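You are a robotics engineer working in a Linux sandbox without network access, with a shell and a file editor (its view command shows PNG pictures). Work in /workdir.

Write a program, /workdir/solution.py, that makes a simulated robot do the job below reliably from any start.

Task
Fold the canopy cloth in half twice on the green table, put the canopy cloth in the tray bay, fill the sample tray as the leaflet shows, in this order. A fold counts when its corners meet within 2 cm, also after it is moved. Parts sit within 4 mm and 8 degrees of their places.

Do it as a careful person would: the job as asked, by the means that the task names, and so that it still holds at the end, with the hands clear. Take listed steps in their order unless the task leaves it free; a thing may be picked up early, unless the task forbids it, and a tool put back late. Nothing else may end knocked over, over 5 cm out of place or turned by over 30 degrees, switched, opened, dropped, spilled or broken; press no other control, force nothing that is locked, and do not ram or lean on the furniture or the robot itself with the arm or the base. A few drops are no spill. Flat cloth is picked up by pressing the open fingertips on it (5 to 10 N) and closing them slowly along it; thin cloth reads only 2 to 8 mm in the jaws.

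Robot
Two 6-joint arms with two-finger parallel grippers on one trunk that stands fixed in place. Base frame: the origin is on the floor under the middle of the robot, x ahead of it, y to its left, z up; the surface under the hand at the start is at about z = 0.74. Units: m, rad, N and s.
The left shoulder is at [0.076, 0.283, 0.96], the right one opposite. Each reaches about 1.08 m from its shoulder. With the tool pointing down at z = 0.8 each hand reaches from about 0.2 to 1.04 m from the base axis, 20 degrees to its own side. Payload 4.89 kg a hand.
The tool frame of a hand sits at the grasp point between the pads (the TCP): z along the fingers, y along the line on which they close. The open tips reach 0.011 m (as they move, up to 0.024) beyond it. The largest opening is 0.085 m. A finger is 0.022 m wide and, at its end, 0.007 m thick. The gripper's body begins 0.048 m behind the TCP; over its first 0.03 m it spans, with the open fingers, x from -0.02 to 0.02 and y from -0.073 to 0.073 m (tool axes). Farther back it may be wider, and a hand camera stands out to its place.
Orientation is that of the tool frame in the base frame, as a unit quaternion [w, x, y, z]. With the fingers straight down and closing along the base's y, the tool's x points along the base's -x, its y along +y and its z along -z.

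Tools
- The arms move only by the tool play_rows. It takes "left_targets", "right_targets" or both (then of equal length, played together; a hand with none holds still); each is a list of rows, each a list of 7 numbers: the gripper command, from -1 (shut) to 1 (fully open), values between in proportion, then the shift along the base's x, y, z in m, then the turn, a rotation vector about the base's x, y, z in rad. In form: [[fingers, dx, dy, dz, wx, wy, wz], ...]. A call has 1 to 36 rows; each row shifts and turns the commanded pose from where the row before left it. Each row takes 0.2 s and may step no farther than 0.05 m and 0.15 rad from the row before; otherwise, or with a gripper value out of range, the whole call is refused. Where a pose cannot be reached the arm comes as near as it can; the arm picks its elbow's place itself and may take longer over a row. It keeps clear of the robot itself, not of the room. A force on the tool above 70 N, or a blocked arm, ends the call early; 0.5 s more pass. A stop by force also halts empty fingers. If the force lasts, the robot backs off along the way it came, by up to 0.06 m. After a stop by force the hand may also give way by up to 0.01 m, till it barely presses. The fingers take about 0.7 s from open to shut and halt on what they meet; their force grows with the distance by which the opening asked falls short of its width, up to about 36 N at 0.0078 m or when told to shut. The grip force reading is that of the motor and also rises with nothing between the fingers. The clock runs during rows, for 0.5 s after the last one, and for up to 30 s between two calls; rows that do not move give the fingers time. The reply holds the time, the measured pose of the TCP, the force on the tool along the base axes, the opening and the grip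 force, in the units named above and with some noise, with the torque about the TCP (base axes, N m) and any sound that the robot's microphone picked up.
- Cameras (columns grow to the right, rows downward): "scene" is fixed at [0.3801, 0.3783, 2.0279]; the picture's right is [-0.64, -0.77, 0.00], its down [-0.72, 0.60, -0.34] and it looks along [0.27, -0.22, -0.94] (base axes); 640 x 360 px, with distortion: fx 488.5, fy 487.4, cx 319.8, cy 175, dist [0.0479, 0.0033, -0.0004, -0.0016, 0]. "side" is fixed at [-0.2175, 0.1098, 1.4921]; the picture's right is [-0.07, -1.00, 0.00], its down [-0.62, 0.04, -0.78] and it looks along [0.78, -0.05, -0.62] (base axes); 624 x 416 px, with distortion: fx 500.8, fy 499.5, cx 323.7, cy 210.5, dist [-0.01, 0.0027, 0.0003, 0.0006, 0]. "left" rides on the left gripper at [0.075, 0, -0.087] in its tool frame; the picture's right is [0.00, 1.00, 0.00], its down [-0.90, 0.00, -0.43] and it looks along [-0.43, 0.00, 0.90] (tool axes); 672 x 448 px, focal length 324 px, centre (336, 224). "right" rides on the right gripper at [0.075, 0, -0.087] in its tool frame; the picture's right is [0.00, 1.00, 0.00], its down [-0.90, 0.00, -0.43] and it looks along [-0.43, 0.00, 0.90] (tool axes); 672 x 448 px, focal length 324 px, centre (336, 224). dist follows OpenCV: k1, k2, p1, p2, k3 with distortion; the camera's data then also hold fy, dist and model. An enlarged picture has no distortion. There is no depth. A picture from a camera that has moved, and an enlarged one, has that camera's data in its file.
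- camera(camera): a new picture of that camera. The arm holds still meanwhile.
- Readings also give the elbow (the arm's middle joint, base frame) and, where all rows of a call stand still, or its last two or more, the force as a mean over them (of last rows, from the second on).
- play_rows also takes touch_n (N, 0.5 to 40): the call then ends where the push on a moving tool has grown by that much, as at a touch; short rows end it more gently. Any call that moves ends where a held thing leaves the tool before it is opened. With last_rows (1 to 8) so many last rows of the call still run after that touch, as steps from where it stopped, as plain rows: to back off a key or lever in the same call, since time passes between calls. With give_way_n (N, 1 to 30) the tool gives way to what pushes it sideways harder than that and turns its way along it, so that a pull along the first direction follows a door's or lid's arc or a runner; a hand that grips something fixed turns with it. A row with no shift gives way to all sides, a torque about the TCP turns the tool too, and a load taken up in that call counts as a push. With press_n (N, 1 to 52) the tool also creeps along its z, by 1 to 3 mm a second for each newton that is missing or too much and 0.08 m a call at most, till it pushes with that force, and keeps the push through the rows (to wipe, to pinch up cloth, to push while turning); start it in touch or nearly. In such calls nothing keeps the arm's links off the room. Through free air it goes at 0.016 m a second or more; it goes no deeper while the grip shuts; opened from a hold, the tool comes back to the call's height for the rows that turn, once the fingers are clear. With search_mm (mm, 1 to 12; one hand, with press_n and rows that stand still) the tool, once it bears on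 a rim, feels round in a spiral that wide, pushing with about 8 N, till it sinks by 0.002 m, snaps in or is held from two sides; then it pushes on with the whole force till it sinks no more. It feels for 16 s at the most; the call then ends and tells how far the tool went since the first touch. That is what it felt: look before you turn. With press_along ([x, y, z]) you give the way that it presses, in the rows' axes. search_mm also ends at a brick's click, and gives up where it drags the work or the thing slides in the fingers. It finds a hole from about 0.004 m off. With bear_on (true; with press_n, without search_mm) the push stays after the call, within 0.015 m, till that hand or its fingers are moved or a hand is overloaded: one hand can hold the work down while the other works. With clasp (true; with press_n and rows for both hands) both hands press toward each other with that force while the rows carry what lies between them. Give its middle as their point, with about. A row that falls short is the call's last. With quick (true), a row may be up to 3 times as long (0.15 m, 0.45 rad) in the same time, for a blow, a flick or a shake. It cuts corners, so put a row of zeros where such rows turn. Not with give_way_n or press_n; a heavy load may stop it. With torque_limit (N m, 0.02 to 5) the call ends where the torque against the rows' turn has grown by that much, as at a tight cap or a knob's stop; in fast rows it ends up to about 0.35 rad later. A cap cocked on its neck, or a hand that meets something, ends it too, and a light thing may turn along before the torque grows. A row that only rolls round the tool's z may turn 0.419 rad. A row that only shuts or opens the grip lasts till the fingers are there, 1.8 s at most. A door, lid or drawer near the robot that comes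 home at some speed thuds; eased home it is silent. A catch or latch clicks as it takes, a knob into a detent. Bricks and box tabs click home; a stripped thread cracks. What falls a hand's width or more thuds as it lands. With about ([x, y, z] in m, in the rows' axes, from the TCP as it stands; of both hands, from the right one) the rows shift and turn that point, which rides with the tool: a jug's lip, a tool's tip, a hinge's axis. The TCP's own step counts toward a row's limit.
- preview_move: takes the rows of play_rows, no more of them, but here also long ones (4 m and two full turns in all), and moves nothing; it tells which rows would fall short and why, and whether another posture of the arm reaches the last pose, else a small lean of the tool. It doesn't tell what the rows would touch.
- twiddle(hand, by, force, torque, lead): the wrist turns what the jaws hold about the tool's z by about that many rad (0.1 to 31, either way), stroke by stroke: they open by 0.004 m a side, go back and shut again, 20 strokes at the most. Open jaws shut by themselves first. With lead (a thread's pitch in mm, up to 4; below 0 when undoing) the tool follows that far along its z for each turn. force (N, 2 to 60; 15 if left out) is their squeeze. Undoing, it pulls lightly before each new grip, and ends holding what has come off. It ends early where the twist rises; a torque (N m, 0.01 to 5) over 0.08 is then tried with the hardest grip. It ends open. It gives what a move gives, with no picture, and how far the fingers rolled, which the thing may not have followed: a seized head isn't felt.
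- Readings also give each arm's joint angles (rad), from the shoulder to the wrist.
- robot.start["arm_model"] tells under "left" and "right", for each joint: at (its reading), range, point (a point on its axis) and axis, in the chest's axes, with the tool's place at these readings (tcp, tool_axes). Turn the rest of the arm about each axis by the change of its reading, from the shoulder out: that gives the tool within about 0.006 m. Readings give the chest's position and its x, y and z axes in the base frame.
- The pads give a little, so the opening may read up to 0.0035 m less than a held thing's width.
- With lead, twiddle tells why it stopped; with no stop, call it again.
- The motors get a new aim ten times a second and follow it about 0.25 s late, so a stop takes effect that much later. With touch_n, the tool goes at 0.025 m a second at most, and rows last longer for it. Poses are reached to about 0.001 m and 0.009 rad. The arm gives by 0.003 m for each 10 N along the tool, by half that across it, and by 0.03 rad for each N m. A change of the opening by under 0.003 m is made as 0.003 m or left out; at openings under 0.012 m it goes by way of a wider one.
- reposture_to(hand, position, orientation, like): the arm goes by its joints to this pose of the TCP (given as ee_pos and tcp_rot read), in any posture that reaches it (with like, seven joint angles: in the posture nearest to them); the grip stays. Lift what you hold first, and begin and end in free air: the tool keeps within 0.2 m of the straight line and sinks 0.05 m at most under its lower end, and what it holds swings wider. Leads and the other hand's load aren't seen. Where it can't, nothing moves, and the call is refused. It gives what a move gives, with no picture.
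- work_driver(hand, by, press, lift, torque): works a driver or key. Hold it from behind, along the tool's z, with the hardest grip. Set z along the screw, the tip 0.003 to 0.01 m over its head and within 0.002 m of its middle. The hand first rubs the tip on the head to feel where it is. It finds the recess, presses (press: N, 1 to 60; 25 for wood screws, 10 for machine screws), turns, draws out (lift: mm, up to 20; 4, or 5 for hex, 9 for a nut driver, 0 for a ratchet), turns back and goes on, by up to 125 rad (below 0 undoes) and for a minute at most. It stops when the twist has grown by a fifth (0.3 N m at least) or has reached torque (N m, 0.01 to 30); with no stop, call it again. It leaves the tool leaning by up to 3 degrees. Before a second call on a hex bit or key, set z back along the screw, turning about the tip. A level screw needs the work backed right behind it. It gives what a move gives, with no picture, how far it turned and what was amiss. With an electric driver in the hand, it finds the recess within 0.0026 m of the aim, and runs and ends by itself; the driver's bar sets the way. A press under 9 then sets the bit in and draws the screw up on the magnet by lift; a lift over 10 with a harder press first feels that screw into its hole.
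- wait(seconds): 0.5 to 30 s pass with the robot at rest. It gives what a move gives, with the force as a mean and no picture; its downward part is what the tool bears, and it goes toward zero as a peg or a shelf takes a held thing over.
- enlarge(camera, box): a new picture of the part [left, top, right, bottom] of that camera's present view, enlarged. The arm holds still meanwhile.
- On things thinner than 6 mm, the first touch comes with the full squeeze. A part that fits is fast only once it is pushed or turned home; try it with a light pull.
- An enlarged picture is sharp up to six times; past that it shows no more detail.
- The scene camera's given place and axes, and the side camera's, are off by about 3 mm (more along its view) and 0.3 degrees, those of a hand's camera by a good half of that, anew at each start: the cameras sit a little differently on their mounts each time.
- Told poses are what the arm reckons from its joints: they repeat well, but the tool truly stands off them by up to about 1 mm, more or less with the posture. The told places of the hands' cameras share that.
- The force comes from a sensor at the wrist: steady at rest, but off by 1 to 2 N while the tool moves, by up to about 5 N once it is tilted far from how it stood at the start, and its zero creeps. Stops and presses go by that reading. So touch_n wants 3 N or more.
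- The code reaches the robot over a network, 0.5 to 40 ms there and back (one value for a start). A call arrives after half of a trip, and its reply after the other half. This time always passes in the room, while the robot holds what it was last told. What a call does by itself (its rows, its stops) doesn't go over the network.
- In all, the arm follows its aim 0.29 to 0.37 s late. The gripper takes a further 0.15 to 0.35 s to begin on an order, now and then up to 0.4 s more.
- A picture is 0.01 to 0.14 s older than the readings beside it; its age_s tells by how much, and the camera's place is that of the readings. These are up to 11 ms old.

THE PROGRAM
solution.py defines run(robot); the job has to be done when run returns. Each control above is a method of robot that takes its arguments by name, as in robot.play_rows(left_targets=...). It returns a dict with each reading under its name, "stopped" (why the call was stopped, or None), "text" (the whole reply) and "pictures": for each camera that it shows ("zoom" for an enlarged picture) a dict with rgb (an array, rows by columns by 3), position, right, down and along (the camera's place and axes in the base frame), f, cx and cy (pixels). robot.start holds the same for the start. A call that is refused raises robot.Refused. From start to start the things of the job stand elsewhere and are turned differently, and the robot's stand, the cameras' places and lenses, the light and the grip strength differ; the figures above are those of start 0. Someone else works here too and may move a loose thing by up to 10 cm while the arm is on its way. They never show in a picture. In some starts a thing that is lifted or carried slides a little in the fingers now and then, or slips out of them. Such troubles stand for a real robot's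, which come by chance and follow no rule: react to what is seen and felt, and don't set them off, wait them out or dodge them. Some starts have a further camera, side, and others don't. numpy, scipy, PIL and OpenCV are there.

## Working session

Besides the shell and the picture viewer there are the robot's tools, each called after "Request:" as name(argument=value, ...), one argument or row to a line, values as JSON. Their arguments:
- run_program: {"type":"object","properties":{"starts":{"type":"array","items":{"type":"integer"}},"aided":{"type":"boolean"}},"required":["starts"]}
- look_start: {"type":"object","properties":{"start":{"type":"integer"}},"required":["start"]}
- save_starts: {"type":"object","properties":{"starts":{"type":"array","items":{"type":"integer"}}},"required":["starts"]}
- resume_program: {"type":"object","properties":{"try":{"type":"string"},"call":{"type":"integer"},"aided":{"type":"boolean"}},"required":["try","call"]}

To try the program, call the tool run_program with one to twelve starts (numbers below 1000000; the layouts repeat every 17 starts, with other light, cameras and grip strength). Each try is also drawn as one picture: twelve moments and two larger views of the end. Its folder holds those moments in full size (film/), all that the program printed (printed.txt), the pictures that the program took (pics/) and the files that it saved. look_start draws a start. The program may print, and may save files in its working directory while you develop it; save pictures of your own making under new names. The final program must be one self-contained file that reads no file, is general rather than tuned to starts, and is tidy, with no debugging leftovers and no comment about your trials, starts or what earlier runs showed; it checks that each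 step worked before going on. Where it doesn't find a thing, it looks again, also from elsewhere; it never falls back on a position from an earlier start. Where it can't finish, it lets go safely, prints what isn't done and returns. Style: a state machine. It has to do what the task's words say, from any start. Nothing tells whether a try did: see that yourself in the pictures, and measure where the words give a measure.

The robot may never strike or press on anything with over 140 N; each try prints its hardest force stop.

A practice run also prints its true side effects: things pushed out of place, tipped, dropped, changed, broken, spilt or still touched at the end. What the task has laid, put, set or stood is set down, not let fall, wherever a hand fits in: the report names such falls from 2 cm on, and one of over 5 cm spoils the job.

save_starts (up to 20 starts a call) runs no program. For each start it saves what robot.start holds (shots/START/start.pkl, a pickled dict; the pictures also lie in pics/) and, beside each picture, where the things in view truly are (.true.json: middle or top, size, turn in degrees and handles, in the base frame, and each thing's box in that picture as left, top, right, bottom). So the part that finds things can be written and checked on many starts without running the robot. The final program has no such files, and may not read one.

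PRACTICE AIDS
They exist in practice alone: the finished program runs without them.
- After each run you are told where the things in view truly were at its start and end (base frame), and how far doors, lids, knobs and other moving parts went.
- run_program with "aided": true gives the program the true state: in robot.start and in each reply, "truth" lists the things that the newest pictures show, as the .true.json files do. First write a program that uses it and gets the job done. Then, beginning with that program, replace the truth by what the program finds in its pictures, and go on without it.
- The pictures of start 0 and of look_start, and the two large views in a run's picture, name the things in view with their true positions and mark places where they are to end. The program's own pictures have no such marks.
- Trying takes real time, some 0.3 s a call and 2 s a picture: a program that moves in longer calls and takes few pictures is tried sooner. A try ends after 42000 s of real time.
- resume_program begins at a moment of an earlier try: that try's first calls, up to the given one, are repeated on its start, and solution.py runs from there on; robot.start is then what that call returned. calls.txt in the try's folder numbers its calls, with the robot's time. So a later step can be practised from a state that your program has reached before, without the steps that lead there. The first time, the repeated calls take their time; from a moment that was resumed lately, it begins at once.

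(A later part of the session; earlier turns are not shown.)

```bash
cd /workdir && ls && wc -l src/*.py
```

```text
__pycache__
build.sh
crn.py
curl.py
dev.py
f1.py
f1b.py
fake.py
fake2.py
fake3.py
flat.py
flat2.py
flip.py
gal.py
hist.py
kite.py
lib0.py
mont.py
nn.sh
pair.py
pdata.py
pics
pk.py
rem.py
runs
sheet.py
shots
sk.py
snaps.py
solution.py
src
src_020
src_021
src_022
src_024
src_028
src_029
src_030a
src_030b
src_031
src_037
src_038
src_039
src_042
src_043
src_047
src_052
start0
t10.py
t11.py
t12.py
t13.py
t14.py
t15.py
t16.py
t17.py
t18.py
t19.py
t2.py
t20.py
t21.py
t22.py
t23.py
t24.py
t25.py
t26.py
t27.py
t28.py
t29.py
t3.py
t30.py
t31.py
t32.py
t4.py
t40.py
t41.py
t42.py
t43.py
t5.py
t6.py
t7.py
t8.py
t9.py
t_scene.py
tab.py
tmp
tr2.py
tr3.py
tr4.py
vis.py
vw.py
   491 src/a_base.py
   261 src/b_scene.py
   208 src/c_sheet.py
   732 src/d_cloth.py
   137 src/dbg.py
   310 src/e_parts.py
   376 src/f_fill.py
   371 src/g_job.py
    37 src/x_carry.py
     2 src/x_cloth.py
    17 src/x_drop.py
    47 src/x_exp.py
    39 src/x_exp38.py
    31 src/x_exp44.py
    14 src/x_exp45.py
    26 src/x_exp48.py
    10 src/x_look.py
     9 src/x_parts.py
    73 src/x_pinch.py
     2 src/x_res.py
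    21 src/x_spread.py
  3214 total
```

```bash
cd /workdir && cat src/a_base.py
```

```text
import collections
import copy
import functools
import itertools

import cv2
import numpy as np
from scipy import ndimage, optimize
from scipy.spatial.transform import Rotation

HANDS = ("left", "right")
OUTWARD = {"left": -1.0, "right": 1.0}
UP = np.array([0.0, 0.0, 1.0])
FINGERS_DOWN = Rotation.from_quat([0, 1, 0, 0])
JAW_MAX = 0.085
LENS = np.array([0.075, 0.0, -0.087])
SIGHT = np.array([-0.18, 0.0, 0.984])


# ---------------------------------------------------------------- geometry

def norm(v):
    return float(np.linalg.norm(v))


def unit(v):
    v = np.asarray(v, float)
    return v / max(norm(v), 1e-9)


def wrap(angle, period=2 * np.pi):
    return (angle + period / 2) % period - period / 2


def heading(v):
    return float(np.arctan2(v[1], v[0]))


def toward(angle):
    return np.array([np.cos(angle), np.sin(angle)])


def left_of(v):
    return np.array([-v[1], v[0]])


def turned(v, angle):
    return np.asarray(v) @ np.array([toward(angle), left_of(toward(angle))])


def at(xy, z):
    return np.array([xy[0], xy[1], z], float)


def inside(points, size, centre=(0.0, 0.0)):
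    return (np.abs(np.asarray(points)[..., :2] - centre) <= np.asarray(size) / 2).all(-1)


class Frame:
    """A level frame, given by its origin and turn in the frame that it is based on."""

    def __init__(self, origin, yaw):
        self.origin = np.array(origin, float)
        self.yaw = float(yaw)
        self.axes = Rotation.from_euler("z", yaw).as_matrix()

    def to_base(self, p):
        return self.origin + np.asarray(p) @ self.axes.T

    def from_base(self, p):
        return (np.asarray(p) - self.origin) @ self.axes

    def nudged(self, x, y, yaw, z=0.0):
        return Frame(self.origin + [x, y, z], self.yaw + yaw)


class Pose:
    """A tool pose: place, turn about the upright, and the lean of the fingers.

    With no lean the hand's camera sits opposite to toward(yaw) and the jaws
    close across it. The lean is a level vector: where the fingers point, in rad.
    """

    def __init__(self, p, yaw, lean=(0.0, 0.0)):
        self.p = np.array(p, float)
        self.yaw = float(yaw)
        self.lean = np.array(lean, float)
        tilt = Rotation.from_rotvec([self.lean[1], -self.lean[0], 0.0])
        self.rot = tilt * Rotation.from_rotvec(self.yaw * UP) * FINGERS_DOWN
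        self.axes = self.rot.as_matrix()

    @staticmethod
    def of(p, rot):
        z = rot.apply(UP)
        lean = unit(z[:2]) * np.arccos(np.clip(-z[2], -1, 1))
        level = Rotation.from_rotvec([-lean[1], lean[0], 0.0]) * rot
        return Pose(p, heading(level.apply([-1.0, 0, 0])), lean)

    def moved(self, shift):
        return Pose(self.p + shift, self.yaw, self.lean)

    def backed(self, distance):
        return self.moved(-distance * self.axes[:, 2])

    def placed(self, p):
        return Pose(p, self.yaw, self.lean)

    def blend(self, other, s):
        return Pose(self.p + s * (other.p - self.p), self.yaw + s * (other.yaw - self.yaw),
                    self.lean + s * (other.lean - self.lean))


class View:
    """A picture with its camera's data, in a given frame."""

    def __init__(self, picture, frame):
        self.rgb = np.asarray(picture["rgb"])
        self.height, self.width = self.rgb.shape[:2]
        self.eye = frame.from_base(picture["position"])
        axes = np.array([picture[k] for k in ("right", "down", "along")], float) @ frame.axes
        self.axes = Rotation.from_matrix(axes).as_matrix()
        self.focal = np.array([picture["f"], picture.get("fy", picture["f"])], float)
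        self.centre = np.array([picture["cx"], picture["cy"]], float) - 0.5
        self.dist = np.array(picture.get("dist", np.zeros(5)), float)
        self.free = np.pad(np.ones((self.height - 4, self.width - 4), np.uint8), 2)

    def remounted(self, error):
        """The same picture from a camera that is shifted and turned by error, in its own axes."""
        view = copy.copy(self)
        view.eye = self.eye + error[:3] @ self.axes
        view.axes = Rotation.from_rotvec(error[3:]).as_matrix() @ self.axes
        return view

    def _bend(self, n):
        k1, k2, p1, p2, k3 = self.dist[:5]
        x, y = n[..., 0], n[..., 1]
        r2 = np.minimum(x * x + y * y, 3.0)
        k = 1 + r2 * (k1 + r2 * (k2 + r2 * k3))
        return np.stack([x * k + 2 * p1 * x * y + p2 * (r2 + 2 * x * x),
                         y * k + p1 * (r2 + 2 * y * y) + 2 * p2 * x * y], -1)

    def pixel(self, points):
        c = (np.asarray(points, float) - self.eye) @ self.axes.T
        n = c[..., :2] / np.maximum(c[..., 2:], 1e-4)
        return (self._bend(n) if self.dist.any() else n) * self.focal + self.centre

    def ray(self, pixels):
        seen = (np.asarray(pixels, float) - self.centre) / self.focal
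        n = seen
        if self.dist.any():
            for _ in range(6):
                n = n + seen - self._bend(n)
        return np.concatenate([n, np.ones_like(n[..., :1])], -1) @ self.axes

    def ground(self, pixels, z=0.0):
        ray = self.ray(pixels)
        return self.eye + ray * ((z - self.eye[2]) / ray[..., 2:])

    def shows(self, points):
        uv = np.round(np.clip(self.pixel(points), 0, [self.width - 1, self.height - 1])).astype(int)
        return self.free[uv[..., 1], uv[..., 0]] > 0

    def frames(self, points):
        """Whether all the points lie well before the camera, and some of them in its picture."""
        size = np.array([self.width, self.height])
        return ((points - self.eye) @ self.axes[2]).min() > 0.07 and inside(self.pixel(points), size, size / 2).any()

    def without(self, things):
        """The same picture, in which these things count as not seen."""
        view = copy.copy(self)
        view.free = self.free.copy()
        for thing in things:
            view.hide(thing.points())
        return view

    def box(self, points):
        """The part of the picture to enlarge for these points."""
        uv = self.pixel(points)
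        size = np.array([self.width, self.height])
        half = size / 2 * np.clip((np.ptp(uv, axis=0) / size).max(), 1 / 6, 1)
        centre = np.clip((uv.min(0) + uv.max(0)) / 2, half, size - half)
        return [*(centre - half), *(centre + half)]

    def hide(self, points):
        """Marks what lies behind the hull of these points as not seen."""
        points = points[(points - self.eye) @ self.axes[2] > 0.01]
        if len(points) > 2:
            hull = cv2.convexHull(np.clip(self.pixel(points), -9999, 9999).astype(np.int32))
            cv2.fillConvexPoly(self.free, hull, 0)
            cv2.polylines(self.free, [hull], True, 0, int(self.focal[0] / 30))

    def sample(self, points, image=None):
        """The picture's values at a 2-D array of points; 0 outside of it."""
        uv = np.clip(self.pixel(points), -9, 9999).astype(np.float32)
        return cv2.remap(self.rgb if image is None else image, uv[..., 0], uv[..., 1], cv2.INTER_LINEAR)


class Grid:
    """A raster over the table: columns along x, rows along y."""

    def __init__(self, low, high, step):
        self.low, self.step = np.array(low, float), step
        self.size = np.round((np.array(high) - self.low) / step).astype(int) + 1

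    def points(self, z=0.0):
        x, y = np.meshgrid(*(self.low[k] + self.step * np.arange(self.size[k]) for k in (0, 1)))
        return np.stack([x, y, np.full_like(x, z)], -1)

    def cell(self, xy):
        return (np.asarray(xy)[..., :2] - self.low) / self.step

    def place(self, cells):
        return self.low + self.step * np.asarray(cells)

    def read(self, image, xy):
        cells = self.cell(xy)
        return ndimage.map_coordinates(image, [cells[..., 1], cells[..., 0]], order=1, output=float)


class Block:
    """Something in the way: an upright prism over a rectangle with round corners."""

    def __init__(self, centre, size, top, yaw=0.0, radius=0.0):
        self.centre, self.half = np.array(centre[:2], float), np.array(size, float) / 2
        self.top, self.radius = top, radius
        self.axes = np.array([toward(yaw), left_of(toward(yaw))])

    def beside(self, points):
        out = np.abs((points[..., :2] - self.centre) @ self.axes.T) - self.half
        return np.linalg.norm(np.maximum(out, 0), axis=-1) + np.minimum(out.max(-1), 0) - self.radius

    def points(self):
        corners = self.centre + (self.half + self.radius) * [[1, 1], [1, -1], [-1, -1], [-1, 1]] @ self.axes
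        return np.array([at(xy, z) for xy in corners for z in (0.0, self.top)])

    def gap(self, points):
        beside, above = self.beside(points), points[..., 2] - self.top
        return np.hypot(np.maximum(beside, 0), np.maximum(above, 0)) + np.minimum(np.maximum(beside, above), 0)


# ---------------------------------------------------------------- the robot

def finger_length(opening):
    """How far the fingertips reach beyond the TCP."""
    return float(np.interp(opening, [0, 0.045, 0.065, JAW_MAX], [0.0235, 0.0225, 0.019, 0.012]))


@functools.lru_cache(64)
def hand_outline(opening):
    """Points on the outside of the fingers, and of the rest of the hand, in tool axes."""
    def skin(profile):
        rings = np.vstack([np.linspace(a, b, 5) for a, b in zip(profile, profile[1:])])
        return np.vstack([rings * [x, y, 1] for x in (-1, 0, 1) for y in (-1, 1)])

    half, tip = opening / 2, finger_length(opening)
    knuckle = 0.061 + 0.1 * opening, -0.061 - 0.29 * opening
    fingers = skin([(0.011, half, tip - 0.037), (0.011, half, tip), (0.011, half + 0.007, tip),
                    (0.008, half + 0.013, tip - 0.006), (0.008, half + 0.013, tip - 0.036)])
    body = skin([(0.014, half + 0.014, tip - 0.038), (0.014, half + 0.031, tip - 0.045),
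                 (0.014, *knuckle), (0.037, 0.03, -0.1), (0.037, 0.03, -0.15)])
    palm = skin([(0.019, 0.0, -0.047), (0.019, 0.025, -0.047)])
    camera = [(x, y, z) for x, z in ((0.088, -0.082), (0.066, -0.092), (0.097, -0.103), (-0.052, -0.082))
              for y in (-0.013, 0.013)]
    return fingers, np.vstack([body, palm, camera])


Posture = collections.namedtuple("Posture", "stretch pitch roll spine")


class Arm:
    """What one arm can reach, from the robot's own model of it."""

    THICK = np.array([0.07] * 7 + [0.06, 0.06, 0.05])

    def __init__(self, start, hand):
        model = start["arm_model"][hand]
        point = np.array(model["point"]) + start["chest position"]
        tcp = np.array(model["tcp"]) + start["chest position"]
        across = np.array(model["axis"][1])
        self.root = at(point[0], point[1][2])
        self.upper = norm(np.cross(point[3] - point[1], across))
        self.fore = norm(np.cross(point[4] - point[3], across))
        self.offset = float((point[5] - point[0]) @ across)
        self.wrist = float((point[6] - point[5]) @ np.cross(across, UP))
        self.tool = norm(np.cross(tcp - point[5], model["axis"][5]))

    def posture(self, p, axes):
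        """The share of its length that the arm stretches, the wrist's pitch and roll, and points along the arm."""
        x, _, z = axes.T
        head = p - self.tool * z
        bearing = self.bearing(head)
        ahead = at(toward(bearing), 0)
        outward = unit(np.cross(z, np.cross(UP, ahead)))
        wrist = head - self.wrist * outward
        far, high = (wrist - self.root) @ ahead, wrist[2] - self.root[2]
        span = np.hypot(far, high)
        rise = np.arctan2(high, far) + np.arccos(np.clip(
            (self.upper ** 2 + span ** 2 - self.fore ** 2) / (2 * self.upper * span), -1, 1))
        elbow = self.root + self.upper * (np.cos(rise) * ahead + np.sin(rise) * UP)
        end = self.root + far * ahead + high * UP
        spine = np.vstack([np.linspace(elbow, end, 6), (end + wrist) / 2, wrist, wrist - 0.03 * outward, head])
        roll = np.arctan2(np.cross(-x, outward) @ z, -x @ outward)
        pitch = heading([(end - elbow)[2], (end - elbow) @ ahead]) % (2 * np.pi) + heading([outward @ ahead, outward[2]])
        return Posture(float(span / (self.upper + self.fore)), pitch, float(roll), spine)

    def bearing(self, p):
        w = p - self.root
        return heading(w) - float(np.arcsin(np.clip(self.offset / max(norm(w[:2]), 1e-6), -1, 1)))


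class Rig:
    """Moves and pictures, in the frame of the work place."""

    STRETCH = 0.978
    PITCH = 4.68
    ROLL = 2.9
    FLOORS = ("table", "plate")

    def __init__(self, robot):
        self.robot = robot
        self.last = robot.start
        self.arms = {hand: Arm(robot.start, hand) for hand in HANDS}
        self.jaws = {hand: JAW_MAX for hand in HANDS}
        self.frame = Frame([0, 0, 0], 0)
        self.mounts = {hand: np.zeros(6) for hand in HANDS}
        self.blocks = {}

    def call(self, control, **arguments):
        reply = getattr(self.robot, control)(**arguments)
        if "left_ee_pos" in reply:
            self.last = reply
        return reply

    def view(self, camera, box=None):
        """A new picture, or that part of it enlarged."""
        if box is None:
            picture = self.call("camera", camera=camera)["pictures"][camera]
        else:
            picture = self.call("enlarge", camera=camera, box=[int(round(v)) for v in box])["pictures"]["zoom"]
        view = View(picture, self.frame)
        if camera in HANDS:
            pose = self.pose(camera)
            fingers, body = hand_outline(self.width(camera))
            for part in (fingers, body[body[:, 0] < 0.02]):
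                for side in (-1, 1):
                    view.hide(pose.p + part[part[:, 1] * side >= 0] @ pose.axes.T)
            view = view.remounted(self.mounts[camera])
        return view

    def wait(self, seconds):
        self.call("wait", seconds=seconds)

    def width(self, hand):
        return self.last[hand + "_width"]

    def force(self, hand):
        return np.array(self.last[hand + "_contact_force"]) @ self.frame.axes

    def pose(self, hand):
        w, x, y, z = self.last[hand + "_tcp_rot"]
        rot = Rotation.from_euler("z", -self.frame.yaw) * Rotation.from_quat([x, y, z, w])
        return Pose.of(self.frame.from_base(self.last[hand + "_ee_pos"]), rot)

    def tip(self, hand):
        pose = self.pose(hand)
        return pose.p + finger_length(self.width(hand)) * pose.axes[:, 2]

    def posture(self, hand, pose):
        posture = self.arms[hand].posture(self.frame.to_base(pose.p), self.frame.axes @ pose.axes)
        return posture._replace(spine=self.frame.from_base(posture.spine))

    def bearing(self, hand, p):
        """The yaw at which the hand at p has its camera toward the arm."""
        return self.arms[hand].bearing(self.frame.to_base(p)) - self.frame.yaw

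    def reaches(self, hand, pose):
        posture = self.posture(hand, pose)
        return posture.stretch <= self.STRETCH and posture.pitch <= self.PITCH and abs(posture.roll) <= self.ROLL

    def balls(self, hand, pose, opening):
        """Middles and radii of balls that stand for the arm, the hand and, last, the fingers."""
        fingers, body = (pose.p + points @ pose.axes.T for points in hand_outline(opening))
        return np.vstack([self.posture(hand, pose).spine, body, fingers]), np.pad(Arm.THICK, (0, len(body) + len(fingers)))

    def room(self, hand, pose, opening=0.0, without=()):
        """The least gap between the hand or its arm and the known things; fingers may touch what is worked on."""
        (points, thick), fingers = self.balls(hand, pose, opening), len(hand_outline(opening)[0])
        return min((float((block.gap(points) - thick)[:-fingers if name in self.FLOORS else None].min())
                    for name, block in self.blocks.items() if name not in without), default=1.0)

    def room_along(self, hand, path):
        """The least room on the way from where the hand is through these poses."""
        poses = [self.unwound(hand, pose) for pose in [self.pose(hand), *path]]
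        return min(self.room(hand, a.blend(b, s), self.jaws[hand])
                   for a, b in zip(poses, poses[1:]) for s in np.linspace(0.1, 1, 10))

    def apart(self, poses, opening=0.0):
        """The least gap between the two arms at these poses."""
        (left, thick), (right, _) = (self.balls(hand, poses[hand], opening) for hand in HANDS)
        return float((np.linalg.norm(left[:, None] - right, axis=-1) - thick[:, None] - thick).min())

    def tipped(self, hand, tip, yaw, lean=(0.0, 0.0), way=None, opening=0.0, most=1.1):
        """The pose with the fingertips at tip that leans no farther along way than the reach needs, or None."""
        way = toward(self.bearing(hand, tip)) if way is None else way
        for more in np.arange(0.0, most, 0.04):
            pose = Pose(tip, yaw, np.asarray(lean) + more * way)
            pose = pose.moved(-finger_length(opening) * pose.axes[:, 2])
            if self.reaches(hand, pose):
                return pose
        return None

    def facing(self, hand, target, distance, yaw=None, sight=SIGHT, pitch=0.0):
        """The steepest pose from which the hand's camera has the target along sight, in the tool's axes."""
        way = self.bearing(hand, target)
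        yaw = way if yaw is None else yaw
        for lean in np.arange(0.0, 1.1, 0.05):
            pose = Pose(target, yaw, pitch * toward(yaw) + lean * toward(way))
            pose = pose.moved(-pose.axes @ (LENS + distance * sight))
            if self.reaches(hand, pose):
                break
        return pose

    def unwound(self, hand, pose):
        """The pose with its yaw counted the way that the wrist can roll."""
        bearing = self.bearing(hand, pose.p)
        return Pose(pose.p, bearing + wrap(pose.yaw - bearing), pose.lean)

    def move(self, paths, speed=0.22, turn=0.7, jaws=None, **options):
        """Takes each hand through its list of poses, both in step; True unless it was stopped."""
        for hand, opening in (jaws or {}).items():
            self.jaws[hand] = opening
        paths = {hand: [self.unwound(hand, pose) for pose in [self.pose(hand)] + list(path)]
                 for hand, path in paths.items()}
        legs = len(next(iter(paths.values()))) - 1
        spans = [max(max(norm(p[k + 1].p - p[k].p) / speed,
                         (abs(p[k + 1].yaw - p[k].yaw) + norm(p[k + 1].lean - p[k].lean)) / turn, 1e-6)
                     for p in paths.values()) for k in range(legs)]
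        ends = np.concatenate([[0], np.cumsum(spans)])
        count = int(np.ceil(ends[-1] / 0.2))
        pace = np.ones(count) if count < 3 else np.array([0.35, 0.75] + [1.0] * (count - 2) + [0.7, 0.3])
        marks = np.interp(np.cumsum(pace) / pace.sum() * ends[-1], ends, np.arange(legs + 1))
        rows = {}
        for hand, path in paths.items():
            poses = [path[0]]
            for mark in marks:
                k = min(int(mark), legs - 1)
                poses.append(path[k].blend(path[k + 1], mark - k))
            rows[hand] = [self.row(hand, b.p - a.p, (b.rot * a.rot.inv()).as_rotvec())
                          for a, b in zip(poses, poses[1:])]
        return self.play(rows, **options)

    def insist(self, paths, **options):
        """A move that goes on to its last poses if it was stopped only because something left a hand."""
        if not self.move(paths, **options) and "left the tool" in self.last["text"]:
            self.move({hand: path[-1:] for hand, path in paths.items()}, **options)

    def go(self, hand, *poses, jaws=None, **options):
        return self.move({hand: poses}, jaws=None if jaws is None else {hand: jaws}, **options)

    def rest(self, hand):
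        """A pose in which the hand is out of the other's way."""
        root = self.frame.from_base(self.arms[hand].root)[:2]
        p = at(root + 0.48 * unit([0.6 * OUTWARD[hand], -0.15] - root), 0.3)
        return self.tipped(hand, p, self.bearing(hand, p))

    def make_way(self, hand, pose, jaws=None):
        """Takes the hand to a pose in free air, and the other hand to its rest."""
        other = HANDS[hand == "left"]
        paths = {hand: [pose]}
        if norm(self.pose(other).p - self.rest(other).p) > 0.02:
            paths[other] = [self.rest(other)]
            if norm((self.pose(other).p - pose.p)[:2]) < 0.25:
                self.move({other: paths.pop(other)})
        return self.move(paths, jaws=None if jaws is None else {hand: jaws})

    def row(self, hand, shift=(0, 0, 0), spin=(0, 0, 0), jaws=None):
        opening = self.jaws[hand] if jaws is None else jaws
        command = np.clip(2 * opening / JAW_MAX - 1, -1, 1)
        return [float(v) for v in (command, *self.frame.axes @ shift, *self.frame.axes @ spin)]

    def play(self, rows, **options):
        count = len(next(iter(rows.values())))
        for first in range(0, count, 36):
            part = {hand + "_targets": r[first:first + 36] for hand, r in rows.items()}
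            if self.call("play_rows", **part, **options)["stopped"]:
                return False
        return True

    def set_jaws(self, jaws):
        self.jaws.update(jaws)
        self.play({hand: [self.row(hand)] for hand in jaws})
```

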